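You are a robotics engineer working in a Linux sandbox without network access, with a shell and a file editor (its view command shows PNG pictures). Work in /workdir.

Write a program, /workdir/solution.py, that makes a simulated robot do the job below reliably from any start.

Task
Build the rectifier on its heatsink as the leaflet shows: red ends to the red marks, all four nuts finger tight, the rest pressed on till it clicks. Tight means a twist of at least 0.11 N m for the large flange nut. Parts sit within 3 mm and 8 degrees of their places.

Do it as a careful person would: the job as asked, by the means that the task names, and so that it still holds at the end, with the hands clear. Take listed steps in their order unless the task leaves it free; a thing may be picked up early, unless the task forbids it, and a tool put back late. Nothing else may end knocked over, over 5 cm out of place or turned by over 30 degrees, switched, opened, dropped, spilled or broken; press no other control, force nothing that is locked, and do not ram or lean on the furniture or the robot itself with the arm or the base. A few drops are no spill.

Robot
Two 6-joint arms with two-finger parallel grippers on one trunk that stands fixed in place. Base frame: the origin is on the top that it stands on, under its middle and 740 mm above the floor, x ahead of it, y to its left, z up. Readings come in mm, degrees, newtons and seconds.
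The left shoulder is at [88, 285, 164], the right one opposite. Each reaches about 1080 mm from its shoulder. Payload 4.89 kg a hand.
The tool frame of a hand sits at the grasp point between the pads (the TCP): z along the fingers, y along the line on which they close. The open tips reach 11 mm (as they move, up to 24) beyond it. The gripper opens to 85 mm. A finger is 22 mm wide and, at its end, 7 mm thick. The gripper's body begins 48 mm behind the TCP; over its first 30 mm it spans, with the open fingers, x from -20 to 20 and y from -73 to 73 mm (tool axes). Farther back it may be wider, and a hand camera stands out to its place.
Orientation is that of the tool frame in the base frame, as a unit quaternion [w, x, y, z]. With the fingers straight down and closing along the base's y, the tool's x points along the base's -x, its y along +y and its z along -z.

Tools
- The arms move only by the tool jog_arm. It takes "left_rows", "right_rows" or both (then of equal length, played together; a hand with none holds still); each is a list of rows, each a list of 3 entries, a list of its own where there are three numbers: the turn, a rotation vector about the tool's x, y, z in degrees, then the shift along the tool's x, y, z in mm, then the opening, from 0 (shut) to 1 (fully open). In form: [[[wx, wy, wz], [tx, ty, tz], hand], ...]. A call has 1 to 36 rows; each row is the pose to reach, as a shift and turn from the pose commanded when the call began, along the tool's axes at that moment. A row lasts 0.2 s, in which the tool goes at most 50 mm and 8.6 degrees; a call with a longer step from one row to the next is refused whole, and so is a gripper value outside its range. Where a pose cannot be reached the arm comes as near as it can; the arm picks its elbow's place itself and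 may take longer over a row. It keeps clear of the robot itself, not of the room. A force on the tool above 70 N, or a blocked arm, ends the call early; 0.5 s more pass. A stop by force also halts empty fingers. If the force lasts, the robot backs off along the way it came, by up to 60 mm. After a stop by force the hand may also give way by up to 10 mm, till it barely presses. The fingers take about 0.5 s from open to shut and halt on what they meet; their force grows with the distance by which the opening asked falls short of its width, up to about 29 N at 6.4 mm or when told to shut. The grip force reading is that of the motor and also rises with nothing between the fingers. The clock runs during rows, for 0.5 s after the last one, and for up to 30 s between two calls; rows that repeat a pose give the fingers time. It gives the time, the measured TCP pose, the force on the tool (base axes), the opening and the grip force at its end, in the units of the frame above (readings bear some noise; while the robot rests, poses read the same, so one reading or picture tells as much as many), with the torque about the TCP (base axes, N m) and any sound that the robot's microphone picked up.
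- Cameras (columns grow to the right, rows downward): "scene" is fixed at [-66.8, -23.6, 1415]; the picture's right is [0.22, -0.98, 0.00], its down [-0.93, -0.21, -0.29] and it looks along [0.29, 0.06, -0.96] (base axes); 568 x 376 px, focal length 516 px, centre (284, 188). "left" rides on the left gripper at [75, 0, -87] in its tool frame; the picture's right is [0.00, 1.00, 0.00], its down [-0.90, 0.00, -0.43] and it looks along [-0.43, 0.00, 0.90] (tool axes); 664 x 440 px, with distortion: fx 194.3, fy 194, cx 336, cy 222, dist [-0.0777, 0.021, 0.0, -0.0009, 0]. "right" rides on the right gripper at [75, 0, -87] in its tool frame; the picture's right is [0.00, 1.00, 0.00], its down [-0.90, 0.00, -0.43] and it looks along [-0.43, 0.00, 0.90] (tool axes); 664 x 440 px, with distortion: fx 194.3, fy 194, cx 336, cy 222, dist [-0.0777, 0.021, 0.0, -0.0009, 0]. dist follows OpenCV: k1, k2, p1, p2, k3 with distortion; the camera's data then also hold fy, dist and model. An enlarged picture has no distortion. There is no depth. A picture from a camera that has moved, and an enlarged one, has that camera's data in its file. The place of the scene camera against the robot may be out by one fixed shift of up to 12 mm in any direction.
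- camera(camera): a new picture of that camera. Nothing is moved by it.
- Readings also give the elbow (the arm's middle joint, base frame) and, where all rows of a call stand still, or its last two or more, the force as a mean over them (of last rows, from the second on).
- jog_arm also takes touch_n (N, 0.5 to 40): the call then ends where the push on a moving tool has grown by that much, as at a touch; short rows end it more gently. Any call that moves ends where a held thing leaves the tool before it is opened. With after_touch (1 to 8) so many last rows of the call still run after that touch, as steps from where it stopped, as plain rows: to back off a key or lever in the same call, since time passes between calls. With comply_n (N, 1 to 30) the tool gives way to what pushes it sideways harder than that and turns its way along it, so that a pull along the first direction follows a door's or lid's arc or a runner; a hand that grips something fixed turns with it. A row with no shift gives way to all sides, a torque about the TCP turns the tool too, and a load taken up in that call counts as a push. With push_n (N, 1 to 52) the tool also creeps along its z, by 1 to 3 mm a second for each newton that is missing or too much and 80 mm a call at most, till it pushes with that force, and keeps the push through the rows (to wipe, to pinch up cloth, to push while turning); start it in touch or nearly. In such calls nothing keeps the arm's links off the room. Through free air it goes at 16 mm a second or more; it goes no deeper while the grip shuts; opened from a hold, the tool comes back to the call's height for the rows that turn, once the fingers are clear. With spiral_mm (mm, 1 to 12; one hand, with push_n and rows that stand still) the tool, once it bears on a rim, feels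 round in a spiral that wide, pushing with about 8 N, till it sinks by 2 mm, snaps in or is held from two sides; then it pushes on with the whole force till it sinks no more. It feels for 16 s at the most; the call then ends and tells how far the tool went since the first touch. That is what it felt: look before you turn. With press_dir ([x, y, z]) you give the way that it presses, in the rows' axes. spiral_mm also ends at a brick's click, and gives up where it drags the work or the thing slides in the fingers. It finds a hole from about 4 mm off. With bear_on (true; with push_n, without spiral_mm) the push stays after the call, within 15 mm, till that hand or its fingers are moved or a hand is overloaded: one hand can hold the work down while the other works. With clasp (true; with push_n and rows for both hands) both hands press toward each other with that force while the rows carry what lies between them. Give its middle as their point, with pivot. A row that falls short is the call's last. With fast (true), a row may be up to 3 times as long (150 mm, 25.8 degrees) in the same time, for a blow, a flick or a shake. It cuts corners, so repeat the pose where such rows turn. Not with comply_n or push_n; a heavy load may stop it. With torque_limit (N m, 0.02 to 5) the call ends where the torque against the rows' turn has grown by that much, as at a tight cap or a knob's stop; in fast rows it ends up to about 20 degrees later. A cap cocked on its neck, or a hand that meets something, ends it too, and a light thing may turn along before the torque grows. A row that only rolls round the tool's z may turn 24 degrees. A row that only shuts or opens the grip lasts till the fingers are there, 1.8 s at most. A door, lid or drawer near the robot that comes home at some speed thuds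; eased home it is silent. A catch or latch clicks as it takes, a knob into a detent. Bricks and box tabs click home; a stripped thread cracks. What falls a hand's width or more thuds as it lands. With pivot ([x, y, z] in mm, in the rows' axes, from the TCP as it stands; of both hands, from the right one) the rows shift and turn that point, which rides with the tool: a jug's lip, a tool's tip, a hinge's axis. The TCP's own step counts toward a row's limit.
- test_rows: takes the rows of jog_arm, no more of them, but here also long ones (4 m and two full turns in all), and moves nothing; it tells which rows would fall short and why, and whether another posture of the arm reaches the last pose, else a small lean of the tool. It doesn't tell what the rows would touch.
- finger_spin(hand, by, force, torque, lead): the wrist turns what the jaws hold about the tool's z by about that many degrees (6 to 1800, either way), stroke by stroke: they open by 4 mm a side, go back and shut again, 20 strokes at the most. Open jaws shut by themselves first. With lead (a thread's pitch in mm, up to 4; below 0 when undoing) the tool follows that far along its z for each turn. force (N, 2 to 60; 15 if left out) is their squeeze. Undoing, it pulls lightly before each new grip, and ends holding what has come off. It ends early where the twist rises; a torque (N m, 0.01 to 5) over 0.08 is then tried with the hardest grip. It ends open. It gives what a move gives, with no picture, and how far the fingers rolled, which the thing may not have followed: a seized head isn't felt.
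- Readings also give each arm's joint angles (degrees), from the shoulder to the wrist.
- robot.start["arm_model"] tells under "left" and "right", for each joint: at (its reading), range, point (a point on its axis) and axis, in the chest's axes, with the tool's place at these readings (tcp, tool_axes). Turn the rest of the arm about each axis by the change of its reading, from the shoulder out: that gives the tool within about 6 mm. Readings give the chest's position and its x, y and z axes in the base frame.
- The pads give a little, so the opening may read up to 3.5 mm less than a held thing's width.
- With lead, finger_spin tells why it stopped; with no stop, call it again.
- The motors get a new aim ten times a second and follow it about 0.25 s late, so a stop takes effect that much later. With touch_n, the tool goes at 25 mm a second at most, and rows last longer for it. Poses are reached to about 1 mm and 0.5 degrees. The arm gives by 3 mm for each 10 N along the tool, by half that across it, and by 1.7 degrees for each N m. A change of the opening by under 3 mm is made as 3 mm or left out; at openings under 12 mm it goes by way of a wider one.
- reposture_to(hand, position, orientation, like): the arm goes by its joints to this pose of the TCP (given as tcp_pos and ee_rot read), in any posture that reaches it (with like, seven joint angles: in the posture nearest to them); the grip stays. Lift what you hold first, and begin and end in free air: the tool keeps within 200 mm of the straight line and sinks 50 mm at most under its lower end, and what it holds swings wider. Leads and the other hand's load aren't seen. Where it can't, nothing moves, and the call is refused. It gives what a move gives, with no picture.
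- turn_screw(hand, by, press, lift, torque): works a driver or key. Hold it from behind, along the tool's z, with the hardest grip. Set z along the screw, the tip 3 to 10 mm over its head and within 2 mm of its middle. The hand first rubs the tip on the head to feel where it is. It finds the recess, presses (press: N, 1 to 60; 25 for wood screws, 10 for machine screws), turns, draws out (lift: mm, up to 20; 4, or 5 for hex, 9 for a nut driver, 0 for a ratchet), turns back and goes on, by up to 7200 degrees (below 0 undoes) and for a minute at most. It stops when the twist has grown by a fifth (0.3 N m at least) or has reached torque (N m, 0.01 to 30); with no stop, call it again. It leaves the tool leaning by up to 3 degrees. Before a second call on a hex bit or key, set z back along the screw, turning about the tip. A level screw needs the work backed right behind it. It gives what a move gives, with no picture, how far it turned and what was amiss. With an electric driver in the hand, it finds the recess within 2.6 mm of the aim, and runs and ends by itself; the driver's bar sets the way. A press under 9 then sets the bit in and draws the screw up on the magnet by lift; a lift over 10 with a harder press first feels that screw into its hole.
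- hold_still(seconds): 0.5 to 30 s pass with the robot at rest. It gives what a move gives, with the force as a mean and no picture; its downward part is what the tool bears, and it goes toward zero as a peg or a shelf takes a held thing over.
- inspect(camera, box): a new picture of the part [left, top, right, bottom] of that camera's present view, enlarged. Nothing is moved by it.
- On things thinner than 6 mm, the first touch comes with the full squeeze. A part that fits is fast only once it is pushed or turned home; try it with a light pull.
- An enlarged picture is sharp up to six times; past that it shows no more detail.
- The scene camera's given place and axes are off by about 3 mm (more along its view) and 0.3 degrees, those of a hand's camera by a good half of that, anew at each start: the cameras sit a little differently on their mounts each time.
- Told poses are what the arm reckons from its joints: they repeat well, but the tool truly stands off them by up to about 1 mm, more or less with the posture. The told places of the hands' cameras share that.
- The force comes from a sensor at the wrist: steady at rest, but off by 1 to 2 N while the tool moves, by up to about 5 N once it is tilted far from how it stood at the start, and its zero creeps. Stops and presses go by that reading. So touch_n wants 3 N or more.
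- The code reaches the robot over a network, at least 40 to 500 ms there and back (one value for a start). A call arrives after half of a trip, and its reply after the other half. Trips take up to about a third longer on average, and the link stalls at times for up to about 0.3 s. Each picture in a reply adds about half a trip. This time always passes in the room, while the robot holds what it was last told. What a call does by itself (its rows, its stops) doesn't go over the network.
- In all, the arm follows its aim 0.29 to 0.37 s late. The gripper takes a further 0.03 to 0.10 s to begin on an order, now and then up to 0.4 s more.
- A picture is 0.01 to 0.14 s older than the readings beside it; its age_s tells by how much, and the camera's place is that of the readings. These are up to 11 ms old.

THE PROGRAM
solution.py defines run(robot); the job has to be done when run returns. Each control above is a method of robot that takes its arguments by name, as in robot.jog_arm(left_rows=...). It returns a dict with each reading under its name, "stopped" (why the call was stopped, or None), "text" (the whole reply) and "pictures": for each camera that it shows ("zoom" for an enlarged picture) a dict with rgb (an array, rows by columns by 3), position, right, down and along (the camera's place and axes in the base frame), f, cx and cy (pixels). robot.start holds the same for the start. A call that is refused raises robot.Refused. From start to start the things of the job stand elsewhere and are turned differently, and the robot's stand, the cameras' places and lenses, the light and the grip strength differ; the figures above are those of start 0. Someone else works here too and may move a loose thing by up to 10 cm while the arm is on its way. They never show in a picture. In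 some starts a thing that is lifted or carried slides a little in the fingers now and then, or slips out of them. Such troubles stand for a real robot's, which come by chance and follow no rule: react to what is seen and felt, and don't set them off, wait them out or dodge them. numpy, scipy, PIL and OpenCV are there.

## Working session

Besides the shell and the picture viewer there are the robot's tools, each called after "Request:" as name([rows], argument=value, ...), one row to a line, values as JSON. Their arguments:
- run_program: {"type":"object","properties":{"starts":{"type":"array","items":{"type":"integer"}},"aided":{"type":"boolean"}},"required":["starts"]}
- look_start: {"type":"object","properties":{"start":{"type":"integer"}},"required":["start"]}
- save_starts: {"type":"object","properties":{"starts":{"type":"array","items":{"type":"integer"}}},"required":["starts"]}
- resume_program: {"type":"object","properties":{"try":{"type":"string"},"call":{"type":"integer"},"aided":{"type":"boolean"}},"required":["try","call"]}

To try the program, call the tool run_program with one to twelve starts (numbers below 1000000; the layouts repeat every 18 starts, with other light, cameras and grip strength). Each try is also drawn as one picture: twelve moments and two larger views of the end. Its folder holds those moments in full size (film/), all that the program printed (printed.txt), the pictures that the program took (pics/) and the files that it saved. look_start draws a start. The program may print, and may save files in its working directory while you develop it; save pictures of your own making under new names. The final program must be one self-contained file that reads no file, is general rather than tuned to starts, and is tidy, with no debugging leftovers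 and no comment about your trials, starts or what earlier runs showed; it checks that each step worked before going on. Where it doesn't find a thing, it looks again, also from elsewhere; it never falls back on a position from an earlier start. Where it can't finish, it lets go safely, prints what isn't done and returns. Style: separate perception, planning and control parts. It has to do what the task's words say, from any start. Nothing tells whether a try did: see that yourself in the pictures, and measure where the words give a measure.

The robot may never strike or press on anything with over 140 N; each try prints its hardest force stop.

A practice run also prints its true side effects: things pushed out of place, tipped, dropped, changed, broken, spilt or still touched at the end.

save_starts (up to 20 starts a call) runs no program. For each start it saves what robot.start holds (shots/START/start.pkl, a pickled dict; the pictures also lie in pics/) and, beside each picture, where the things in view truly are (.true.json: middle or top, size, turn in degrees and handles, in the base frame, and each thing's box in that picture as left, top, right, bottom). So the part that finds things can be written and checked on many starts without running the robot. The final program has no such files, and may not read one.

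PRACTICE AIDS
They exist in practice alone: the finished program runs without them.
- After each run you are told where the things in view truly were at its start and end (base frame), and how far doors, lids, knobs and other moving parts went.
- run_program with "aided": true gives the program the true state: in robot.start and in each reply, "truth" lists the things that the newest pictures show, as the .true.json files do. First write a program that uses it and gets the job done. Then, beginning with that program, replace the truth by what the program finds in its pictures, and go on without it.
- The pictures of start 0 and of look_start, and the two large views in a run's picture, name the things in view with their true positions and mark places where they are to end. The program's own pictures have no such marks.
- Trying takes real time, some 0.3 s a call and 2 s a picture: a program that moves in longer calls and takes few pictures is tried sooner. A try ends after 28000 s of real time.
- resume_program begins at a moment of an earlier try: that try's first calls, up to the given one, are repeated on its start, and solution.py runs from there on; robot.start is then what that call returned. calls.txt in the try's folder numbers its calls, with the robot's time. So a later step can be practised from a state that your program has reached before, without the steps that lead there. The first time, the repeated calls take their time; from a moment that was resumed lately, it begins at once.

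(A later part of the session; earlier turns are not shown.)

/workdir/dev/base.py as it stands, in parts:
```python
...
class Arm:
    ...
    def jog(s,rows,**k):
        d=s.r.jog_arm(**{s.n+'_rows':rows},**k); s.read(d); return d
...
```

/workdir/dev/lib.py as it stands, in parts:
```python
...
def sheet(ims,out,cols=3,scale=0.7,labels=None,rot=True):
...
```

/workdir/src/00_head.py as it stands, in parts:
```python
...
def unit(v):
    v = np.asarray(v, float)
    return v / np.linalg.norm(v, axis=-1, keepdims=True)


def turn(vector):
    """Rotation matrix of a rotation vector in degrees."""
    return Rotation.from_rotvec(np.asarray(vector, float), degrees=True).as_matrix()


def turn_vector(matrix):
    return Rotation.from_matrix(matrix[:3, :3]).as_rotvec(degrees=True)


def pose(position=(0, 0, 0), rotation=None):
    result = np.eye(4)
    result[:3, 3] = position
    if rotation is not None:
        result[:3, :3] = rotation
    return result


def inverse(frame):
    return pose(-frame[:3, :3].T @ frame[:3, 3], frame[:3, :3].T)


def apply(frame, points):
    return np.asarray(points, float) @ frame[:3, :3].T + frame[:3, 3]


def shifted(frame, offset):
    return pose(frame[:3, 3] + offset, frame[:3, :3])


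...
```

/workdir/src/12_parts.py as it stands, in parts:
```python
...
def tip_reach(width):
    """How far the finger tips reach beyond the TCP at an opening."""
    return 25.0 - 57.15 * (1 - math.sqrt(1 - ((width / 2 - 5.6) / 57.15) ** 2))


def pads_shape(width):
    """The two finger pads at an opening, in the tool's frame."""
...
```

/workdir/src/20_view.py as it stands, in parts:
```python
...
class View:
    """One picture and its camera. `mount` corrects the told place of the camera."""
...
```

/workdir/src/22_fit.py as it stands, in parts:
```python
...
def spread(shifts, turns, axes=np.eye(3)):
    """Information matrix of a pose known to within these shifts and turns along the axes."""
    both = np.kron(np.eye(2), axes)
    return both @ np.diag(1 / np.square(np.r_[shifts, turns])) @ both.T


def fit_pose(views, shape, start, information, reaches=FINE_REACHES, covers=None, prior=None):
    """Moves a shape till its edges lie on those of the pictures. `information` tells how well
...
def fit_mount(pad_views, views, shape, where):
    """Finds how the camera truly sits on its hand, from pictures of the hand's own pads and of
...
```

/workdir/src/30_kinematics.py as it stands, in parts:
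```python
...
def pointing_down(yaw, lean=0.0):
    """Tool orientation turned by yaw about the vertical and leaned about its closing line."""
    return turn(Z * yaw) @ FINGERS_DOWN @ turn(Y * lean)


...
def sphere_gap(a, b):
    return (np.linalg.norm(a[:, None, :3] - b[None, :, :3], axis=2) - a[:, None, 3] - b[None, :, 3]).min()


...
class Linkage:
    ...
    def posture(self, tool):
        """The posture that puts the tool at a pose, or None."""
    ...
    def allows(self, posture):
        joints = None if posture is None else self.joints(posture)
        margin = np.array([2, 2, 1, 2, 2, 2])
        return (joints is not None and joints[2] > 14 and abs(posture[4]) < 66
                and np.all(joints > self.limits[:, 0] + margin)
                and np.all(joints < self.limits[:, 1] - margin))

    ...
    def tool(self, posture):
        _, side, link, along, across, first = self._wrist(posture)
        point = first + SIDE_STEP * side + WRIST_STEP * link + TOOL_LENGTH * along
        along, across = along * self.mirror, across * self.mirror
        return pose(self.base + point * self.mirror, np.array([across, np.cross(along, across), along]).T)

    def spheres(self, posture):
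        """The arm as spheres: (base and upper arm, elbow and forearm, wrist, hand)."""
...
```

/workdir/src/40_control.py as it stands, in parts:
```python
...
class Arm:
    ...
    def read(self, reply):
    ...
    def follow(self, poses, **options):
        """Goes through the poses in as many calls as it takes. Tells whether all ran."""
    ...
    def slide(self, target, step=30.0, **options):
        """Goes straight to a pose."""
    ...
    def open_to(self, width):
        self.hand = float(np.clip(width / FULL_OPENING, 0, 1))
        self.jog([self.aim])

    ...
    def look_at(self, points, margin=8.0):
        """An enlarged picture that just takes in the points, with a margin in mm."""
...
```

```bash
cd /workdir && cat dev/lib.py dev/build.py; cat solution.py | head -80
```

```text
import glob,pickle,json,sys,time
from PIL import Image
for _f in sorted(glob.glob('/workdir/src/*.py')):
    exec(compile(open(_f).read(),_f,'exec'))
np.set_printoptions(precision=2,suppress=True,linewidth=200)
def overlay(view,items,scale=1,covers=()):
    im=cv2.resize(view.rgb,None,fx=scale,fy=scale,interpolation=cv2.INTER_CUBIC) if scale!=1 else view.rgb.copy()
    for shape,T in items:
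        m=EdgeMatch(view,shape,T,2,covers)
        for p,o,s in zip(view.project(m.points),m.offset,m.strength):
            c=(0,255,0) if s>0.1 and abs(o)<1.2 else (255,0,255)
            cv2.circle(im,tuple(int(round(v*16)) for v in ((p+.5)*scale-.5)),16,c,-1,cv2.LINE_AA,4)
    return im
def sheet(ims,out,cols=3,scale=0.7,labels=None,rot=True):
    from PIL import ImageDraw
    w,h=int(664*scale),int(441*scale)
    W=Image.new('RGB',(w*cols,h*((len(ims)+cols-1)//cols)))
    for k,p in enumerate(ims):
        im=Image.fromarray(p)
        if rot: im=im.rotate(180)
        s=min(w/im.width,h/im.height); im=im.resize((int(im.width*s),int(im.height*s)),Image.LANCZOS)
        ImageDraw.Draw(im).text((3,3),str(labels[k]) if labels else str(k),fill=(255,255,0))
        W.paste(im,((k%cols)*w,(k//cols)*h))
    W.save('/workdir/v/'+out)
def loadpic(path):
    p=json.load(open(path[:-4]+'.json')); p['rgb']=np.array(Image.open(path).convert('RGB')); return p
def flat(x,y,yaw,z=0): return pose((x,y,z),turn((0,0,yaw)))
def bundle(groups,mount=None,reaches=(14,10,8,6,5,4,3,3,2,2,2),free_mount=True,view_sigma=0.3,verbose=True):
    """groups: list of dict(make=fn(params)->Shape, params=dict, fixed=set, pose=T, views=[View], sig=6 sigmas)"""
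    mount=np.eye(4) if mount is None else mount
    for g in groups:
        g.setdefault('p0',dict(g['params'])); g.setdefault('T0',g['pose'].copy())
        for v in g['views']:
            if not hasattr(v,'told0'): v.told0=v.told.copy()
    for it,reach in enumerate(reaches):
        rows=[];n=6;off=[]
        for g in groups:
            g['keys']=[k for k in g['params'] if k not in g.get('fixed',())] if it>=g.get('wait',2) else []
            off.append(n); n+=6+len(g['keys'])+3*len(g['views'])
        H=np.zeros((n,n)); b=np.zeros(n)
        ms=np.array([1.7]*3+[.17]*3) if free_mount else np.full(6,1e-4)
        H[:6,:6]+=np.diag(1/ms**2)
        if free_mount: b[:6]-=np.r_[mount[:3,3],turn_vector(mount)]/ms**2
        for g,o in zip(groups,off):
            sh=g['make'](g['params']); g['shape']=sh; K=g['keys']; T=g['pose']
            D=[]
            for k in K:
                q=dict(g['params']); q[k]+=0.01
                dc=(g['make'](q).corners-sh.corners)/0.01
                D.append((dc[sh.start]*(1-sh.share[:,None])+dc[sh.end]*sh.share[:,None])@T[:3,:3].T)
            sig=np.array(g.get('sig',[3,3,.7,.1,.1,3])); e=np.r_[T[:3,3]-g['T0'][:3,3],turn_vector(T[:3,:3]@g['T0'][:3,:3].T)]
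            H[o:o+6,o:o+6]+=np.diag(1/sig**2); b[o:o+6]-=e/sig**2
            for j,k in enumerate(K):
                H[o+6+j,o+6+j]+=1/1.0**2; b[o+6+j]-=(g['params'][k]-g['p0'][k])/1.0**2
            g['res']=[]
            for vi,v in enumerate(g['views']):
                v.mount=mount; m=EdgeMatch(v,sh,T,reach); ov=o+6+len(K)+3*vi
                H[ov:ov+3,ov:ov+3]+=np.eye(3)/view_sigma**2; b[ov:ov+3]-=(v.told[:3,3]-v.told0[:3,3])/view_sigma**2
                if not m.count: continue
                J=np.zeros((m.count,n)); J[:,:6]=m.mount_jacobian(); Jp=m.pose_jacobian(T[:3,3]); J[:,o:o+6]=Jp; J[:,ov:ov+3]=-Jp[:,:3]
                for j in range(len(K)): J[:,o+6+j]=(Jp[:,:3]*D[j][m.index]).sum(1)
                w=m.weights(reach)/max(1,reach/2)**2*0.3
                H+=J.T@(J*w[:,None]); b+=J.T@(w*m.offset)
                g['res'].append(round(float(((np.abs(m.offset)<1)&(m.strength>0.1)).mean()),2))
        x=np.linalg.solve(H,b); C=np.sqrt(np.diag(np.linalg.inv(H)))
        mount=mount@pose(x[:3],turn(x[3:6]))
        for g,o in zip(groups,off):
            g['pose']=nudged(g['pose'],x[o:o+6],g['pose'][:3,3]); K=g['keys']
            g['sd']={k:C[o+6+j] for j,k in enumerate(K)}
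            for j,k in enumerate(K): g['params'][k]+=x[o+6+j]
            for vi,v in enumerate(g['views']):
                ov=o+6+len(K)+3*vi; v.told=shifted(v.told,x[ov:ov+3]); v.mount=mount
    if verbose:
        print('mount',mount[:3,3],turn_vector(mount))
        for g in groups:
            print(g.get('name'),g['pose'][:3,3],turn_vector(g['pose']),g['res'])
            print('   ',', '.join(f"{k}={g['params'][k]:.2f}({g['sd'].get(k,0):.2f})" for k in g['params']))
            if verbose>1: print('    view shifts',[list((v.told[:3,3]-v.told0[:3,3]).round(1).tolist()) for v in g['views']])
    return mount
def ortho(view,T,z,xr,yr,res=0.2):
    Xg,Yg=np.meshgrid(np.arange(xr[0],xr[1],res),np.arange(yr[1],yr[0],-res))
    P=apply(T,np.stack([Xg,Yg,np.full_like(Xg,z)],-1))
    im=cv2.remap(view.rgb,view.project(P).astype('f4'),None,cv2.INTER_LINEAR)
    for k in range(int(np.ceil(xr[0]/10))*10,int(xr[1])+1,10):
        c=int((k-xr[0])/res); cv2.line(im,(c,0),(c,8),(255,255,0)); cv2.putText(im,str(k),(c-8,20),0,0.33,(255,255,0))
    for k in range(int(np.ceil(yr[0]/10))*10,int(yr[1])+1,10):
        r=int((yr[1]-k)/res); cv2.line(im,(0,r),(8,r),(255,255,0)); cv2.putText(im,str(k),(10,r+4),0,0.33,(255,255,0))
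    return im
import glob,sys
src=''.join(open(f).read() for f in sorted(glob.glob('/workdir/src/*.py')))
for extra in sys.argv[1:]: src+='\n\n'+open(extra).read()
src=src.rstrip()+'\n'
compile(src,'solution.py','exec')
open('/workdir/solution.py','w').write(src)
print(len(src.split('\n')),'lines')
import numpy as np, cv2, math, pickle, json
from scipy.spatial.transform import Rotation as Rot

def qmat(q): return Rot.from_quat([q[1],q[2],q[3],q[0]]).as_matrix()
def Rz(d): return Rot.from_euler('z',d,degrees=True).as_matrix()
def Ry(d): return Rot.from_euler('y',d,degrees=True).as_matrix()
def Rx(d): return Rot.from_euler('x',d,degrees=True).as_matrix()
DOWN=np.diag([-1.,1.,-1.])
def down(yaw=0,pitch=0): return Rz(yaw)@DOWN@Ry(pitch)
class Arm:
    def __init__(s,robot,name):
        s.r=robot; s.n=name; s.read(robot.start); s.open=min(1,s.width/85.)
    def read(s,d):
        s.last=d
        s.p=np.array(d[s.n+'_tcp_pos'],float); s.R=qmat(d[s.n+'_ee_rot']); s.width=d[s.n+'_grip_width']
        s.F=np.array(d[s.n+'_wrist_force']); s.T=np.array(d[s.n+'_ft_torque'])
    def jog(s,rows,**k):
        d=s.r.jog_arm(**{s.n+'_rows':rows},**k); s.read(d); return d
    def move(s,p,R=None,op=None,step=40,rstep=8,**k):
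        p=np.array(p,float)
        if R is None: R=s.R
        if op is not None: s.open=op
        while True:
            dp=s.R.T@(p-s.p); w=Rot.from_matrix(s.R.T@R).as_rotvec(degrees=True)
            n=max(1,int(np.ceil(max(np.linalg.norm(dp)/step,np.linalg.norm(w)/rstep))))
            rows=[[list(w*i/n),list(dp*i/n),s.open] for i in range(1,min(n,36)+1)]
            d=s.jog(rows,**k)
            if n<=36 or d['stopped']: return d

CAM_P=np.array([75.,0,-87]); _a=math.radians(25.5)
CAM_R=np.array([[0,1,0],[-math.cos(_a),0,-math.sin(_a)],[-math.sin(_a),0,math.cos(_a)]]).T
def raw_px(arm,P):
    q=((np.atleast_2d(P)-arm.p)@arm.R-CAM_P)@CAM_R
    x=q[:,0]/q[:,2]; y=q[:,1]/q[:,2]; r2=x*x+y*y; k=1-0.0777*r2+0.021*r2*r2
    return np.c_[336+194.3*(x*k-0.0009*(r2+2*x*x)),222+194*(y*k-0.0018*x*y)],q[:,2]
def zoom(arm,P,size):
    uv,z=raw_px(arm,P); u,v=uv[0]; h=max(36.6,194*size/z[0]/2); w=h*664/440
    box=[max(0,u-w),max(0,v-h),min(664,u+w),min(440,v+h)]
    d=arm.r.inspect(camera=arm.n,box=[int(round(b)) for b in box]); return d
def truth(d,name):
    return [t for t in d['truth'] if name in t['name']] if isinstance(d['truth'],list) else [t for t in d['truth']['things'] if name in t['name']]
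LOG=[]
def keep(tag,d,arm):
    p=dict(list(d['pictures'].values())[0]); p['tag']=tag; p['tcp']=arm.p.copy(); p['R']=arm.R.copy(); p['truth']=d.get('truth'); p['arm']=arm.n; p['width']=arm.width
    LOG.append(p)
def dump(name='log.pkl'):
    pickle.dump(LOG,open(name,'wb'))
def note(d):
    for l in d['text'].split('\n'):
        if not l.startswith(('clock','left_','right_','chest')) and 'joints allow' not in l: print('   !',l)

def ik(side,p,R,flip=False):
    s=1 if side=='right' else -1
    M=np.diag([1.,s,1.]); p=M@p; zt=M@R[:,2]; xt=M@R[:,0]
    w=p-242*zt-np.array([60,-420,164.]); rho=math.hypot(w[0],w[1])
    if rho<135: return None
    th=math.atan2(w[1],w[0])-math.asin(134/rho)
    u=np.array([math.cos(th),math.sin(th),0]); v=np.array([-u[1],u[0],0]); z=np.array([0,0,1.])
    de=-math.asin(np.clip(zt@v,-1,1)); n=(zt+v*math.sin(de))/math.cos(de)
    ph=math.atan2(-n@u,-n[2]); q6=90+math.degrees(de)
    if flip: ph-=math.pi; q6=-q6
    a=math.cos(ph)*u-math.sin(ph)*z
    w1=w-100*a; r,h=w1@u,w1[2]; c=(r*r+h*h-425**2-392**2)/(2*425*392)
    if abs(c)>1: return None
    q4=math.acos(c); q2=math.atan2(r,h)-math.atan2(392*math.sin(q4),425+392*c)
    q7=math.atan2(np.cross(-a,xt)@zt,-a@xt)
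    return np.array([math.degrees(th),math.degrees(q2),0,math.degrees(q4),math.degrees(q2+q4-ph),q6,math.degrees(q7)])
def go(arm,p,R,op=None,**k):
    """straight line; the roll goes the way that the last joint allows"""
    p=np.array(p,float); q1=ik(arm.n,p,R); q0=np.array(arm.last[arm.n+'_joint angles'])
    if q1 is None: print('no ik',p); return arm.last
    s=1 if arm.n=='right' else -1
    want=s*((q1[6]-q0[6])-(q1[0]-q0[0]))   # about tool z
    if abs(want)>120:
        Rm=Rz(-want/2)@arm.R
        arm.move((arm.p+p)/2,Rm,op)
    return arm.move(p,R,op,**k)
def run(robot):
    R=Arm(robot,'right'); L=Arm(robot,'left')
    note(go(R,(380,-230,220),down(90),1))
```

```bash
cd /workdir && cat > src/32_space.py <<'EOF'
TRAVEL_MARGIN = 18.0
CLUTTER_TOP = 50.0
PARKING = [np.array([swing, reach, height, 0, 0, 0], float)
           for reach, height in ((230, 600), (150, 760)) for swing in (-15, 15, -45, 45)]


class Room:
    """What the arms keep clear of: walls (outward normal, offset), boxes (pose, low, high),
    and a floor under which nothing travels."""

    def __init__(self, walls, boxes=(), floor=CLUTTER_TOP):
        self.normals = np.array([normal for normal, _ in walls], float)
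        self.offsets = np.array([offset for _, offset in walls], float)
        self.boxes = [(inverse(frame), np.add(low, high) / 2, np.subtract(high, low) / 2)
                      for frame, low, high in boxes]
        self.floor = floor

    def clearance(self, spheres):
        centres = spheres[:, :3]
        room = (self.offsets - centres @ self.normals.T).min(1)
        for back, middle, half in self.boxes:
            beyond = np.abs(apply(back, centres) - middle) - half
            room = np.minimum(room, np.linalg.norm(np.maximum(beyond, 0), axis=1)
                              + np.minimum(beyond.max(1), 0))
        return (room - spheres[:, 3]).min()


class Space:
    """The free space of one arm, given the room, the other arm's spheres and what it carries
    (spheres in the tool's frame)."""

    def __init__(self, linkage, room, other=None, load=None):
        self.linkage, self.room, self.load = linkage, room, load
        self.robot = MAST if other is None else np.vstack([MAST, other])

    def clearance(self, posture, low=None):
        """The least gap at a posture. `low` is what the hand may not travel through."""
        if not self.linkage.allows(posture):
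            return -np.inf
        upper, fore, wrist, hand = self.linkage.spheres(posture)
        if self.load is not None:
            hand = np.vstack([hand, np.c_[apply(self.linkage.tool(posture), self.load[:, :3]),
                                          self.load[:, 3]]])
        outer = np.vstack([fore, wrist, hand])
        whole = np.vstack([upper[5:], outer])
        links = outer if low else outer[:-len(hand)]
        gaps = [self.room.clearance(whole), sphere_gap(whole, self.robot),
                sphere_gap(np.vstack([wrist, hand]), upper), sphere_gap(hand, fore) + 10,
                (links[:, 2] - links[:, 3]).min() - self.room.floor]
        if low:
            gaps.append(low.clearance(links))
        return min(gaps)

    def steps(self, start, goal, length=42.0, angle=7.5):
        """Postures from start to goal, close enough together to be rows."""
        shares = np.linspace(0, 1, 9)[:, None]
        tools = [self.linkage.tool(p) for p in start + shares * (goal - start)]
        longest = np.max([gap(a, b) for a, b in zip(tools, tools[1:])], 0) * 8
        count = max(1, math.ceil(max(longest[0] / length, longest[1] / angle,
                                     abs(goal[0] - start[0]) / 9)))
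        return start + np.arange(1, count + 1)[:, None] / count * (goal - start)

    def path(self, start, goal, low):
        """Postures that lead from start to goal with room to spare, or None."""
        needed = min(TRAVEL_MARGIN, self.clearance(start, low) - 2, self.clearance(goal, low) - 2)
        if not np.isfinite(needed):
            return None
        for vias in self._detours(start, goal):
            if all(self.clearance(via, low) >= needed for via in vias):
                corners = [start, *vias, goal]
                postures = np.vstack([self.steps(a, b) for a, b in zip(corners, corners[1:])])
                order = np.argsort(np.arange(len(postures)) % 4, kind="stable")
                if all(self.clearance(p, low) >= needed for p in postures[order]):
                    return postures
        return None

    @staticmethod
    def _detours(start, goal):
        def raised(posture, height):
            return np.r_[posture[:2], max(posture[2], height), posture[3:]]

        yield []
        top = max(start[2], goal[2])
        for rise in (0, 40, 90, 160):
            yield [raised(start, top + rise), raised(goal, top + rise)]
        chance = np.random.default_rng(0)
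        for attempt in range(160):
            ends = [start, goal] if attempt % 2 else [start + chance.random() * (goal - start)]
            scatter = np.array([12, 90, 70, 10, 10, 0]) * (0.5 + attempt / 80)
            vias = [end + scatter * chance.normal(size=6) + [0, 0, 40, 0, 0, 0] for end in ends]
            if attempt % 4 == 1:
                vias[0][5], vias[1][5] = start[5], goal[5]
                vias.insert(1, np.r_[vias[0][:5], goal[5]] if attempt % 8 == 1
                            else np.r_[vias[1][:5], start[5]])
            yield vias
EOF
cat > dev/exp.py <<'EOF'
import pickle, time
np.set_printoptions(precision=2,suppress=True,linewidth=200)
LOG=[]
def keep(tag,view,arm):
    LOG.append(dict(tag=tag,view=dict(rgb=view.rgb,told=view.told,focal=view.focal,centre=view.centre,distortion=view.distortion,tool=view.tool,opening=view.opening,mount=view.mount),arm=arm.side))
    return view
def dump(): pickle.dump(LOG,open('log.pkl','wb'))
def flat(x,y,yaw,z=0): return pose((x,y,z),turn((0,0,yaw)))
def note(arm,tag=''):
    d=arm.reply
    print(f"[{d['clock']:.1f}] {tag} p={arm.tool[:3,3]} F={arm.force} T={arm.torque} w={arm.width:.1f} g={d[arm.side+'_finger_force']} stop={d['stopped']}")
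    for l in d['text'].split('\n'):
        if l.strip() and not l.startswith(('clock','left_','right_','chest')) and 'joints allow' not in l: print('      !',l[:400])
class Exp:
    def __init__(s,robot,hx,hy):
        s.robot=robot; s.R=Arm(robot,'right'); s.L=Arm(robot,'left'); s.arms={'right':s.R,'left':s.L}
        s.H=flat(hx,hy,-90,46)
        s.room=Room([(X,hx+430),(Y,hy+760)],[(pose((hx+215,hy,0),turn((0,30,0))),(0,-290,0),(100,290,310))])
        s.low=Room([(X,hx+430)],[(s.H,(-106,-75,-46),(106,75,72))])
    def other(s,arm): return s.L if arm is s.R else s.R
    def space(s,arm):
        o=s.other(arm); return Space(arm.linkage,s.room,np.vstack(o.linkage.spheres(o.posture)))
    def goto(s,arm,T):
        q=T if T.ndim==1 else arm.linkage.posture(T)
        p=s.space(arm).path(arm.linkage.posture(arm.aim),q,s.low)
        assert p is not None,('no path',q)
        ok=arm.follow([arm.linkage.tool(k) for k in p])
        if not ok: note(arm,'goto stopped')
    def park(s,arm):
        q=PARKING[0].copy(); q[5]=arm.posture[5]; s.goto(arm,q)
    def calibrate(s,arm,yaws=(0,70,-70)):
        pads=[];views=[]
        for k,yaw in enumerate(yaws):
            Rm=pointing_down(yaw); T=pose(s.H[:3,3]-Rm[:,2]*150+Rm[:,0]*38,Rm)
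            if k==0: arm.hand=34/85
            if k==1: arm.hand=68/85
            s.goto(arm,T)
            if k<2: pads.append(arm.look_at(apply(arm.tool,pads_shape(arm.width).hull)))
            views.append(arm.look_at(apply(s.H,HEATSINK.hull)))
        arm.mount,s.H,sh=fit_mount(pads,views,HEATSINK,s.H)
        print('mount',arm.side,arm.mount[:3,3].round(2).tolist(),turn_vector(arm.mount).round(3).tolist(),'H',s.H[:3,3].round(2).tolist(),turn_vector(s.H).round(3).tolist(),np.array(sh))
    def grasp_pose(s,where,grip,sign=1,lean=0):
        y=where[:3,:3]@grip.axis*sign; z=unit(-Z+y*(y@Z)); Rm=np.array([np.cross(y,z),y,z]).T@turn(Y*lean)
        return pose(apply(where,grip.point)-Rm[:,2]*tip_reach(grip.width),Rm)
    def best_sign(s,arm,where,target,grip):
        best=None
        for sign in (1,-1):
            G=s.grasp_pose(where,grip,sign); P=target@inverse(where)@G
            qs=[arm.linkage.posture(shifted(t,Z*h)) for t in (G,P) for h in (0,80)]
            c=min(s.space(arm).clearance(q) if q is not None else -1e9 for q in qs)
            c=min(c,30)-max(abs(q[5]) for q in qs if q is not None)/20
            if best is None or c>best[0]: best=(c,sign)
        return best[1]
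    def pick(s,arm,kind,where,target,grip,sign=None,extra=20):
        sign=sign or s.best_sign(arm,where,target,grip)
        G=s.grasp_pose(where,grip,sign); arm.hand=min(1,(grip.width+extra)/85)
        s.goto(arm,shifted(G,Z*85))
        v=keep('before '+kind.name,arm.look_at(apply(where,kind.shape.hull)),arm)
        f=fit_pose([v],kind.shape,where,spread([2,2,0.2],[0.2,0.2,2 if kind.period else 0.01]),(12,8,6,4,3,2,2),hand_cover)
        print('fit',kind.name,f.pose[:3,3],turn_vector(f.pose),round(f.share,2)); where=f.pose
        G=s.grasp_pose(where,grip,sign)
        arm.slide(shifted(G,Z*25)); arm.slide(G,step=10); note(arm,'down')
        arm.open_to(0); note(arm,'shut')
        held=inverse(arm.tool)@where
        arm.slide(shifted(arm.aim,Z*100)); note(arm,'lift')
        return s.inhand(arm,kind,held)
    def inhand(s,arm,kind,held,tag='held '):
        v=keep(tag+kind.name,arm.look_at(apply(arm.tool@held,kind.shape.hull)),arm); LOG[-1]['held']=held
        f=fit_pose([v],kind.shape,v.tool@held,spread([1,1,0.7],[1.5,1.5,1.5],v.tool[:3,:3]),(12,8,6,4,3,2,2),hand_cover)
        h=inverse(v.tool)@f.pose; d=h@inverse(held)
        print('in hand',kind.name,apply(h,kind.shape.middle)-apply(held,kind.shape.middle),turn_vector(d),round(f.share,2))
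        return h
    def check(s,arm,kind,target):
        v=keep('after '+kind.name,arm.look_at(apply(target,kind.shape.hull)),arm); LOG[-1]['target']=target
        f=fit_pose([v],kind.shape,target,spread([.4,.4,3],[1,1,1 if kind.period not in (0,60) else 30 if kind.period else .01]),(12,8,6,4,3,2,2),hand_cover)
        d=inverse(target)@f.pose; print('after',kind.name,d[:3,3],turn_vector(d),round(f.share,2))
        return f.pose
EOF
cat > dev/e1.py <<'EOF'
def run(robot):
    e=Exp(robot,315,25); R=e.R
    try:
        e.park(e.L); e.calibrate(R)
        for where,x in ((flat(164,-39,166),36),(flat(273,334,-24),-36)):
            target=e.H@pose((x,0,0))
            held=e.pick(R,MODULE,where,target,MODULE.grips[0],extra=14)
            P=target@inverse(held)
            e.goto(R,shifted(P,Z*90)); R.slide(shifted(P,Z*16)); note(R,'above')
            R.slide(shifted(P,-Z*3),step=3,touch_n=6); note(R,'touch'); print('   off',(inverse(target)@R.tool@held)[:3,3])
            R.jog([R.aim]*4,push_n=15); note(R,'push'); print('   off',(inverse(target)@R.tool@held)[:3,3])
            R.open_to(46); note(R,'open')
            R.slide(shifted(R.aim,Z*90)); note(R,'up')
            e.check(R,MODULE,target)
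        for kind,where,target,grip in ((CAPACITOR,flat(217,-295,-173),e.H@pose((-78,-36,0)),CAPACITOR.grips[0]),(SWITCH,flat(264,-257,0),e.H@pose((78,35,0)),SWITCH.grips[3])):
            held=e.pick(R,kind,where,target,grip,extra=14)
            P=target@inverse(held)
            e.goto(R,shifted(P,Z*90)); R.slide(shifted(P,Z*13)); note(R,'above')
            R.slide(shifted(P,-Z*3),step=3,touch_n=5); note(R,'touch'); print('   off',(inverse(target)@R.tool@held)[:3,3])
            for n in (8,14,20,26):
                R.jog([R.aim]*4,push_n=n); note(R,f'push {n}'); print('   off',(inverse(target)@R.tool@held)[:3,3])
            e.inhand(R,kind,held,'pressed ')
            R.open_to(grip.width+12); note(R,'open')
            R.slide(shifted(R.aim,Z*90)); note(R,'up')
            e.check(R,kind,target)
    finally:
        dump()
EOF
python3 dev/build.py dev/exp.py dev/e1.py
```

```text
1011 lines
```

Request:
run_program(starts=[1])

```text
start 1: the program ran to its end; ended at 136 s after 74 calls; force stops 0; side effects: none; picture: runs/010_start1/film.png
truly, at the start (base frame, mm): red sleeved link middle [450.0, 380.0, 21.0], turned -165.0 degrees; black sleeved link middle [460.0, 41.0, 21.0], turned -52.0 degrees; diode module middle [164.0, -39.0, 18.0], turned 166.0 degrees; large flange nut middle [316.0, -302.0, 6.0], turned 135.0 degrees; large flange nut middle [383.0, -271.0, 6.0], turned 64.0 degrees; diode module middle [273.0, 334.0, 18.0], turned -24.0 degrees; large flange nut middle [308.0, 171.0, 6.0], turned 85.0 degrees; large flange nut middle [476.0, -224.0, 6.0], turned 20.0 degrees; terminal boot middle [357.0, -179.0, 14.0], turned -108.0 degrees; current sensor middle [159.0, -273.0, 9.0], turned -101.0 degrees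; thermal switch middle [264.0, -257.0, 10.0], turned -146.0 degrees; snubber capacitor middle [217.0, -295.0, 13.0], turned -173.0 degrees; leaflet middle [629.0, 3.0, 133.0], turned -90.0 degrees; link rest middle [410.0, 260.0, 7.0], turned -90.0 degrees; finned heatsink middle [315.0, 25.0, 33.0], turned -90.0 degrees
truly, at the end (base frame, mm): red sleeved link middle [450.0, 380.0, 21.0], turned -165.0 degrees; black sleeved link middle [460.0, 41.0, 21.0], turned -52.0 degrees; diode module middle [316.0, -11.0, 66.0], turned -90.0 degrees; large flange nut middle [316.0, -302.0, 6.0], turned 135.0 degrees; large flange nut middle [383.0, -271.0, 6.0], turned 64.0 degrees; diode module middle [315.0, 61.0, 66.0], turned -90.0 degrees; large flange nut middle [308.0, 171.0, 6.0], turned 85.0 degrees; large flange nut middle [476.0, -224.0, 6.0], turned 20.0 degrees; terminal boot middle [357.0, -179.0, 14.0], turned -108.0 degrees; current sensor middle [159.0, -273.0, 9.0], turned -101.0 degrees; thermal switch middle [350.0, -53.0, 57.0], turned 128.0 degrees; snubber capacitor middle [217.0, -295.0, 13.0], turned -173.0 degrees; finned heatsink middle [315.0, 25.0, 33.0], turned -90.0 degrees; leaflet middle [629.0, 3.0, 133.0], turned -90.0 degrees; link rest middle [410.0, 260.0, 7.0], turned -90.0 degrees
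05  0.02] w=0.0 g=22.7 stop=None
   off [ -0.36  -0.01 -36.36]
[98.9] push 20 p=[278.8 102.   78.4] F=[-3.8 -4.1 19.7] T=[-0.29 -0.02 -0.01] w=0.0 g=18.0 stop=None
   off [ -0.67  -0.01 -36.86]
[100.7] push 26 p=[278.9 102.1  78.4] F=[-4.7 -5.2 24.7] T=[-0.36 -0.02 -0.02] w=0.0 g=18.1 stop=None
   off [ -0.67  -0.01 -36.86]
in hand snubber capacitor [-0.74  0.25 -0.1 ] [-0.07 -1.75 -0.29] 0.28
[103.0] open p=[278.9 102.1  78.4] F=[-0.6  0.2 -0.1] T=[-0.03 -0.08  0.01] w=42.7 g=0.1 stop=None
[104.6] up p=[278.3 101.3 157.9] F=[ 0.2  0.5 -0.6] T=[-0.06  0.06 -0.02] w=42.7 g=0.1 stop=None
after snubber capacitor [ 0.11 -0.02  1.82] [ 0.37  0.15 -0.18] 0.18
fit thermal switch [ 263.39 -258.28    0.  ] [-0.   -0.03  0.  ] 0.86
[113.1] down p=[ 264.4 -258.3   33.5] F=[0.1 0.3 0.3] T=[-0.01  0.04  0.01] w=30.1 g=0.1 stop=None
[114.5] shut p=[ 263.4 -257.9   33.3] F=[ 0.   0.1 -0.4] T=[-0.02  0.02  0.  ] w=15.7 g=28.0 stop=None
[116.3] lift p=[ 263.3 -258.2  133.1] F=[-0.6  0.8 -0.8] T=[-0.11 -0.06 -0.01] w=15.7 g=27.5 stop=None
in hand thermal switch [ 0.34 -0.15  0.61] [-0.65 -0.91 -0.32] 0.74
[122.1] above p=[352.  -54.6  92.5] F=[ 0.6 -0.1 -0.1] T=[0.04 0.12 0.01] w=15.7 g=28.3 stop=None
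[124.0] touch p=[352.  -54.   85.1] F=[-0.4  0.8  0.8] T=[-0.09 -0.01 -0.01] w=15.7 g=28.1 stop=stopped in row 5 (right hand): the force on the tool changed by as much as was asked; the commanded pose now lies on the row's line, as far along as the tool got
      ! stopped in row 5 (right hand): the force on the tool changed by as much as was asked; the commanded pose now lies on the row's line, as far along as the tool got
   off [0.02 0.38 5.71]
[125.8] push 8 p=[352.3 -53.9  85.2] F=[-1.9 -0.1  8.1] T=[-0.15 -0.04 -0.02] w=15.7 g=27.9 stop=None
   off [-0.07  0.39  5.81]
[127.6] push 14 p=[352.4 -53.8  85.1] F=[-3.5 -0.9 13.5] T=[-0.21  0.01 -0.02] w=15.7 g=27.8 stop=None
   off [-0.17  0.49  5.71]
[129.4] push 20 p=[352.4 -53.8  85. ] F=[-3.2  0.3 18. ] T=[-0.1  0.   0. ] w=15.7 g=28.3 stop=None
   off [-0.32  0.54  5.61]
[131.2] push 26 p=[352.7 -53.3  82.7] F=[-3.7 -0.3 22.9] T=[-0.13  0.07 -0.02] w=15.7 g=28.2 stop=None
   off [-0.77  0.88  3.31]
in hand thermal switch [-0.2  -0.12 -0.1 ] [-0.36 -2.05  0.  ] 0.34
[133.5] open p=[352.7 -53.3  82.6] F=[ 0.5  0.6 -0.2] T=[-0.07  0.1  -0.02] w=27.6 g=0.1 stop=None
[135.3] up p=[352.4 -53.8 163.9] F=[ 0.1  1.1 -1.4] T=[-0.14  0.06  0.  ] w=27.6 g=0.1 stop=None
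after thermal switch [ 0.11 -0.59  1.15] [ 1.12 -0.67 -0.  ] 0.8
```

```bash
cd /workdir && cat runs/010_start1/printed.txt | cut -c1-220; ls runs/010_start1 runs/010_start1/pics
```

```text
mount right [-0.87, 0.8, -0.33] [-0.065, -0.105, -0.241] H [315.63, 24.49, 45.3] [0.022, -0.16, -89.65] [0.75 0.4  0.85 0.92 0.93]
fit diode module [164.41 -39.98  -0.2 ] [ -0.05   0.   166.38] 0.77
[25.3] down p=[164.4 -39.6  30.2] F=[-0.1  0.9 -0.3] T=[-0.11  0.01 -0.01] w=48.3 g=0.0 stop=None
[27.4] shut p=[164.5 -39.8  30.2] F=[-0.2  0.5 -0.4] T=[-0.05 -0.02  0.01] w=33.9 g=27.7 stop=None
[29.2] lift p=[164.5 -40.2 130.4] F=[ 0.2  0.  -2.2] T=[ 0.03  0.04 -0.01] w=33.9 g=27.8 stop=None
in hand diode module [-0.34 -0.5   0.78] [ 0.21 -0.31  0.12] 0.73
[35.6] above p=[316.1 -11.8  93.1] F=[-1.1  0.4 -2. ] T=[-0.04 -0.15  0.02] w=33.9 g=27.5 stop=None
[38.0] touch p=[316.3 -11.1  77.7] F=[-0.7  0.8  0.6] T=[-0.05  0.01  0.02] w=33.9 g=28.2 stop=stopped in row 7 (right hand): the force on the tool changed by as much as was asked; the commanded pose now lies on the row'
      ! stopped in row 7 (right hand): the force on the tool changed by as much as was asked; the commanded pose now lies on the row's line, as far along as the tool got
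   off [-0.76  0.38  1.16]
[39.8] push p=[316.2 -11.2  77.5] F=[-1.5  0.1 12.4] T=[-0.02  0.06  0.02] w=33.9 g=27.9 stop=None
   off [-0.72  0.34  0.96]
[42.5] open p=[316.2 -11.2  77.7] F=[-0.2  0.4 -0.2] T=[-0.02  0.    0.01] w=46.5 g=0.1 stop=None
[44.0] up p=[315.7 -11.5 161.4] F=[-0.4 -0.1 -0.4] T=[ 0.03 -0.03 -0.01] w=46.5 g=0.1 stop=None
after diode module [-0.11  0.44  0.81] [-0.28 -0.04  0.4 ] 0.86
fit diode module [274.32 333.67  -0.08] [  0.03  -0.04 -23.4 ] 0.75
[53.0] down p=[274.1 333.9  30.5] F=[-0.1 -0.2 -0.2] T=[ 0.04  0.01 -0.02] w=46.5 g=0.0 stop=None
[55.1] shut p=[274.  333.6  30.6] F=[-1.  -1.1  0.3] T=[ 0.02 -0.04  0.02] w=33.9 g=27.6 stop=None
[56.9] lift p=[274.6 333.9 130.5] F=[ 0.   0.3 -1.7] T=[-0.01  0.02  0.  ] w=33.9 g=27.6 stop=None
in hand diode module [ 0.47 -0.29  0.32] [0.12 0.09 0.02] 0.75
[62.2] above p=[315.5  60.7  92.4] F=[ 0.1  0.6 -2.1] T=[-0.06  0.04  0.01] w=33.9 g=28.0 stop=None
[64.5] touch p=[315.6  61.1  79.7] F=[ 0.1 -0.2  0.6] T=[ 0.03  0.07 -0.02] w=33.9 g=27.9 stop=stopped in row 7 (right hand): the force on the tool changed by as much as was asked; the commanded pose now lies on the row'
      ! stopped in row 7 (right hand): the force on the tool changed by as much as was asked; the commanded pose now lies on the row's line, as far along as the tool got
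   off [-0.03 -0.12  3.46]
[66.3] push p=[315.6  61.3  79.5] F=[-1.9 -2.6 12.7] T=[-0.05  0.17 -0.06] w=33.9 g=28.2 stop=None
   off [-0.24 -0.06  3.26]
[68.5] open p=[315.6  61.2  79.6] F=[ 0.5 -0.1  0. ] T=[0.02 0.08 0.01] w=46.5 g=0.2 stop=None
[70.1] up p=[315.5  61.1 164.1] F=[-0.6  0.3 -0.9] T=[-0.04 -0.08  0.  ] w=46.5 g=0.1 stop=None
after diode module [0.2  0.33 1.63] [0.1  0.01 0.22] 0.76
fit snubber capacitor [ 217.81 -295.13   -0.05] [  -0.05    0.   -172.29] 0.78
[81.4] down p=[ 217.4 -294.8   70.1] F=[ 0.2  0.1 -0.2] T=[0.02 0.06 0.  ] w=46.5 g=0.1 stop=None
      ! right hand out of reach, approached as far as the arm can: row 1 (row 1: the arm would meet the robot's body; short by 9.0 mm and 0.0 degrees)
[83.5] shut p=[ 217.4 -294.8   70.1] F=[0.2 0.3 0.2] T=[-0.02  0.06  0.  ] w=0.0 g=22.8 stop=None
[85.3] lift p=[ 217.2 -294.8  169.9] F=[ 0.   0.2 -0.9] T=[-0.01  0.03 -0.01] w=0.0 g=22.7 stop=None
in hand snubber capacitor [-0.04 -0.27  0.01] [ 0.07 -0.62 -0.14] 0.09
[91.3] above p=[279.9 101.  128.9] F=[ 0.4 -0.1 -0.9] T=[0.02 0.07 0.01] w=0.0 g=22.2 stop=None
[93.5] touch p=[278.8 100.7 112.9] F=[-0.4  0.5 -0.3] T=[-0.06 -0.04  0.  ] w=0.0 g=22.9 stop=None
   off [ 0.39 -0.05 -2.36]
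[95.3] push 8 p=[279.  100.6 100.3] F=[-0.1 -0.1 -0.2] T=[ 0.02 -0.01 -0.01] w=0.0 g=22.4 stop=None
   off [  0.47   0.13 -14.96]
[97.1] push 14 p=[278.9 101.4  78.9] F=[-0.5  0.1  0. ] T=[ 0.01 -0.05  0.02] w=0.0 g=22.7 stop=None
   off [ -0.36  -0.01 -36.36]
[98.9] push 20 p=[278.8 102.   78.4] F=[-3.8 -4.1 19.7] T=[-0.29 -0.02 -0.01] w=0.0 g=18.0 stop=None
   off [ -0.67  -0.01 -36.86]
[100.7] push 26 p=[278.9 102.1  78.4] F=[-4.7 -5.2 24.7] T=[-0.36 -0.02 -0.02] w=0.0 g=18.1 stop=None
   off [ -0.67  -0.01 -36.86]
in hand snubber capacitor [-0.74  0.25 -0.1 ] [-0.07 -1.75 -0.29] 0.28
[103.0] open p=[278.9 102.1  78.4] F=[-0.6  0.2 -0.1] T=[-0.03 -0.08  0.01] w=42.7 g=0.1 stop=None
[104.6] up p=[278.3 101.3 157.9] F=[ 0.2  0.5 -0.6] T=[-0.06  0.06 -0.02] w=42.7 g=0.1 stop=None
after snubber capacitor [ 0.11 -0.02  1.82] [ 0.37  0.15 -0.18] 0.18
fit thermal switch [ 263.39 -258.28    0.  ] [-0.   -0.03  0.  ] 0.86
[113.1] down p=[ 264.4 -258.3   33.5] F=[0.1 0.3 0.3] T=[-0.01  0.04  0.01] w=30.1 g=0.1 stop=None
[114.5] shut p=[ 263.4 -257.9   33.3] F=[ 0.   0.1 -0.4] T=[-0.02  0.02  0.  ] w=15.7 g=28.0 stop=None
[116.3] lift p=[ 263.3 -258.2  133.1] F=[-0.6  0.8 -0.8] T=[-0.11 -0.06 -0.01] w=15.7 g=27.5 stop=None
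in hand thermal switch [ 0.34 -0.15  0.61] [-0.65 -0.91 -0.32] 0.74
[122.1] above p=[352.  -54.6  92.5] F=[ 0.6 -0.1 -0.1] T=[0.04 0.12 0.01] w=15.7 g=28.3 stop=None
[124.0] touch p=[352.  -54.   85.1] F=[-0.4  0.8  0.8] T=[-0.09 -0.01 -0.01] w=15.7 g=28.1 stop=stopped in row 5 (right hand): the force on the tool changed by as much as was asked; the commanded pose now lies on the row
      ! stopped in row 5 (right hand): the force on the tool changed by as much as was asked; the commanded pose now lies on the row's line, as far along as the tool got
   off [0.02 0.38 5.71]
[125.8] push 8 p=[352.3 -53.9  85.2] F=[-1.9 -0.1  8.1] T=[-0.15 -0.04 -0.02] w=15.7 g=27.9 stop=None
   off [-0.07  0.39  5.81]
[127.6] push 14 p=[352.4 -53.8  85.1] F=[-3.5 -0.9 13.5] T=[-0.21  0.01 -0.02] w=15.7 g=27.8 stop=None
   off [-0.17  0.49  5.71]
[129.4] push 20 p=[352.4 -53.8  85. ] F=[-3.2  0.3 18. ] T=[-0.1  0.   0. ] w=15.7 g=28.3 stop=None
   off [-0.32  0.54  5.61]
[131.2] push 26 p=[352.7 -53.3  82.7] F=[-3.7 -0.3 22.9] T=[-0.13  0.07 -0.02] w=15.7 g=28.2 stop=None
   off [-0.77  0.88  3.31]
in hand thermal switch [-0.2  -0.12 -0.1 ] [-0.36 -2.05  0.  ] 0.34
[133.5] open p=[352.7 -53.3  82.6] F=[ 0.5  0.6 -0.2] T=[-0.07  0.1  -0.02] w=27.6 g=0.1 stop=None
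[135.3] up p=[352.4 -53.8 163.9] F=[ 0.1  1.1 -1.4] T=[-0.14  0.06  0.  ] w=27.6 g=0.1 stop=None
after thermal switch [ 0.11 -0.59  1.15] [ 1.12 -0.67 -0.  ] 0.8
runs/010_start1:
calls.txt
film
film.png
log.pkl
pics
printed.txt
solution.py

runs/010_start1/pics:
000_left.json
000_left.png
000_right.json
000_right.png
000_scene.json
000_scene.png
004_zoom.json
004_zoom.png
005_zoom.json
005_zoom.png
007_zoom.json
007_zoom.png
008_zoom.json
008_zoom.png
011_zoom.json
011_zoom.png
014_zoom.json
014_zoom.png
020_zoom.json
020_zoom.png
029_zoom.json
029_zoom.png
032_zoom.json
032_zoom.png
038_zoom.json
038_zoom.png
047_zoom.json
047_zoom.png
051_zoom.json
051_zoom.png
057_zoom.json
057_zoom.png
068_zoom.json
068_zoom.png
071_zoom.json
071_zoom.png
074_zoom.json
074_zoom.png
080_zoom.json
080_zoom.png
090_zoom.json
090_zoom.png
093_zoom.json
093_zoom.png
```

View /workdir/runs/010_start1/film.png

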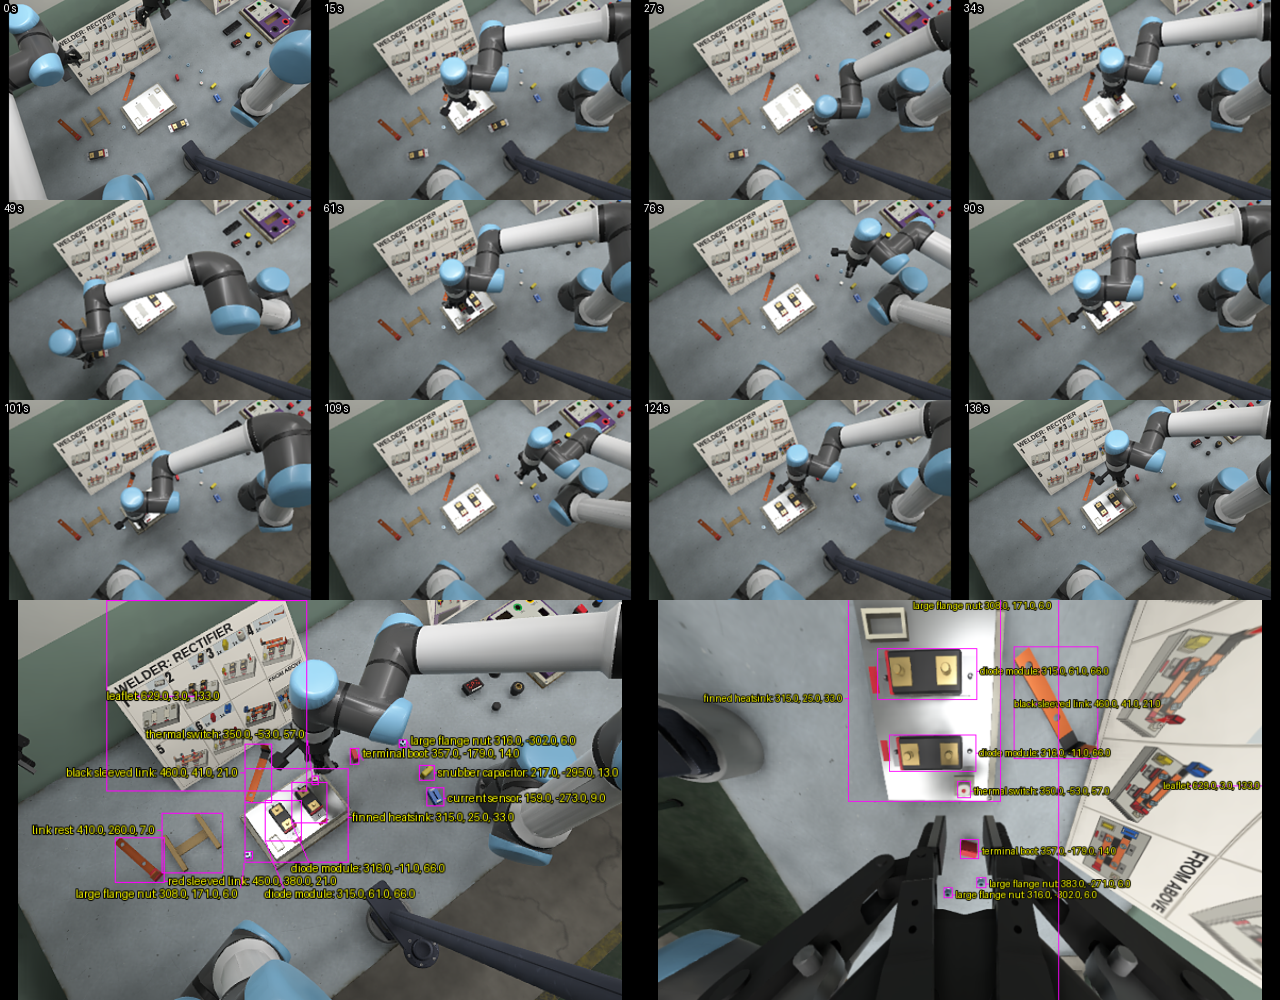

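```bash
cd /workdir && python3 - <<'EOF'
import json
t=json.load(open('shots/1/pics/000_scene.true.json'))
print(json.dumps(t)[:3000])
EOF
cat >> dev/lib.py <<'EOF'
def mkview(e):
    v=View.__new__(View); v.__dict__.update(e['view']); v.height,v.width=v.rgb.shape[:2]
    v.smooth=cv2.GaussianBlur(v.rgb.astype(np.float32),(0,0),0.8); return v
def loadlog(run):
    return pickle.load(open(glob.glob(f'/workdir/runs/{run:03d}_*/log.pkl')[0],'rb'))
def kind_of(tag): return [k for k in KINDS if k.name in tag][0]
EOF
python3 - <<'EOF'
exec(open('/workdir/dev/lib.py').read())
L=loadlog(10)
ims=[];lab=[]
for e in L:
    v=mkview(e); k=kind_of(e['tag'])
    ims.append(v.rgb); lab.append(e['tag'])
sheet([ims[i] for i in (0,1,2,5,10,11,12,13,6)],'a.png',cols=3,scale=0.8,labels=[lab[i] for i in (0,1,2,5,10,11,12,13,6)])
print(lab)
EOF
```

```text
{"time_s": 0.0, "things": [{"name": "red sleeved link", "centre": [450.0, 380.0, 21.0], "size": [140.0, 24.0, 42.0], "yaw": -165.0, "tilt": 0, "foot_top_z": [0.0, 42.0], "box": [91, 223, 137, 265]}, {"name": "black sleeved link", "centre": [460.0, 41.0, 21.0], "size": [140.0, 24.0, 42.0], "yaw": -52.0, "tilt": 0, "foot_top_z": [0.0, 42.0], "box": [213, 135, 238, 190]}, {"name": "diode module", "centre": [164.0, -39.0, 18.0], "size": [34.0, 94.0, 36.0], "yaw": 166.0, "tilt": 0, "foot_top_z": [0.0, 37.0], "box": [299, 223, 339, 250]}, {"name": "large flange nut", "centre": [316.0, -302.0, 6.0], "size": [18.0, 18.0, 11.0], "yaw": 135.0, "tilt": 0, "foot_top_z": [0.0, 11.0], "box": [358, 131, 365, 138]}, {"name": "large flange nut", "centre": [383.0, -271.0, 6.0], "size": [18.0, 18.0, 11.0], "yaw": 64.0, "tilt": 0, "foot_top_z": [0.0, 11.0], "box": [333, 119, 340, 126]}, {"name": "diode module", "centre": [273.0, 334.0, 18.0], "size": [34.0, 94.0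, 36.0], "yaw": -24.0, "tilt": 0, "foot_top_z": [0.0, 37.0], "box": [146, 280, 187, 303]}, {"name": "large flange nut", "centre": [308.0, 171.0, 6.0], "size": [18.0, 18.0, 11.0], "yaw": 85.0, "tilt": 0, "foot_top_z": [0.0, 11.0], "box": [213, 236, 220, 243]}, {"name": "large flange nut", "centre": [476.0, -224.0, 6.0], "size": [18.0, 18.0, 11.0], "yaw": 20.0, "tilt": 0, "foot_top_z": [0.0, 11.0], "box": [299, 103, 306, 111]}, {"name": "terminal boot", "centre": [357.0, -179.0, 14.0], "size": [12.0, 28.0, 28.0], "yaw": -108.0, "tilt": 0, "foot_top_z": [0.0, 28.0], "box": [312, 139, 320, 154]}, {"name": "current sensor", "centre": [159.0, -273.0, 9.0], "size": [22.0, 38.0, 17.0], "yaw": -101.0, "tilt": 0, "foot_top_z": [0.0, 17.0], "box": [384, 176, 400, 193]}, {"name": "thermal switch", "centre": [264.0, -257.0, 10.0], "size": [16.0, 16.0, 19.0], "yaw": -146.0, "tilt": 0, "foot_top_z": [0.0, 19.0], "box": [358, 153, 365, 161]}, {"name": "snubber capacitor", "centre": [217.0, -295.0, 13.0], "size": [14.0, 31.0, 26.0], "yaw": -173.0, "tilt": 0, "foot_top_z": [0.0, 26.0], "box": [377, 155, 391, 169]}, {"name": "leaflet", "centre": [629.0, 3.0, 133.0], "size": [420.0, 193.0, 265.0], "yaw": -90.0, "tilt": 0, "foot_top_z": [0.0, 265.0], "box": [91, 0, 285, 179]}, {"name": "link rest", "centre": [410.0, 260.0, 7.0], "size": [102.0, 100.0, 14.0], "yaw": -90.0, "tilt": 0, "foot_top_z": [0.0, 14.0], "box": [135, 200, 192, 256]}, {"name": "finned heatsink", "centre": [315.0, 25.0, 33.0], "size": [200.0, 130.0, 49.0], "yaw": -90.0, "tilt": 0, "foot_top_z": [8.0, 57.0], "box": [213, 157, 310, 246]}]}
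['before diode module', 'held diode module', 'after diode module', 'before diode module', 'held diode module', 'after diode module', 'before snubber capacitor', 'held snubber capacitor', 'pressed snubber capacitor', 'after snubber capacitor', 'before thermal switch', 'held thermal switch', 'pressed thermal switch', 'after thermal switch']
```

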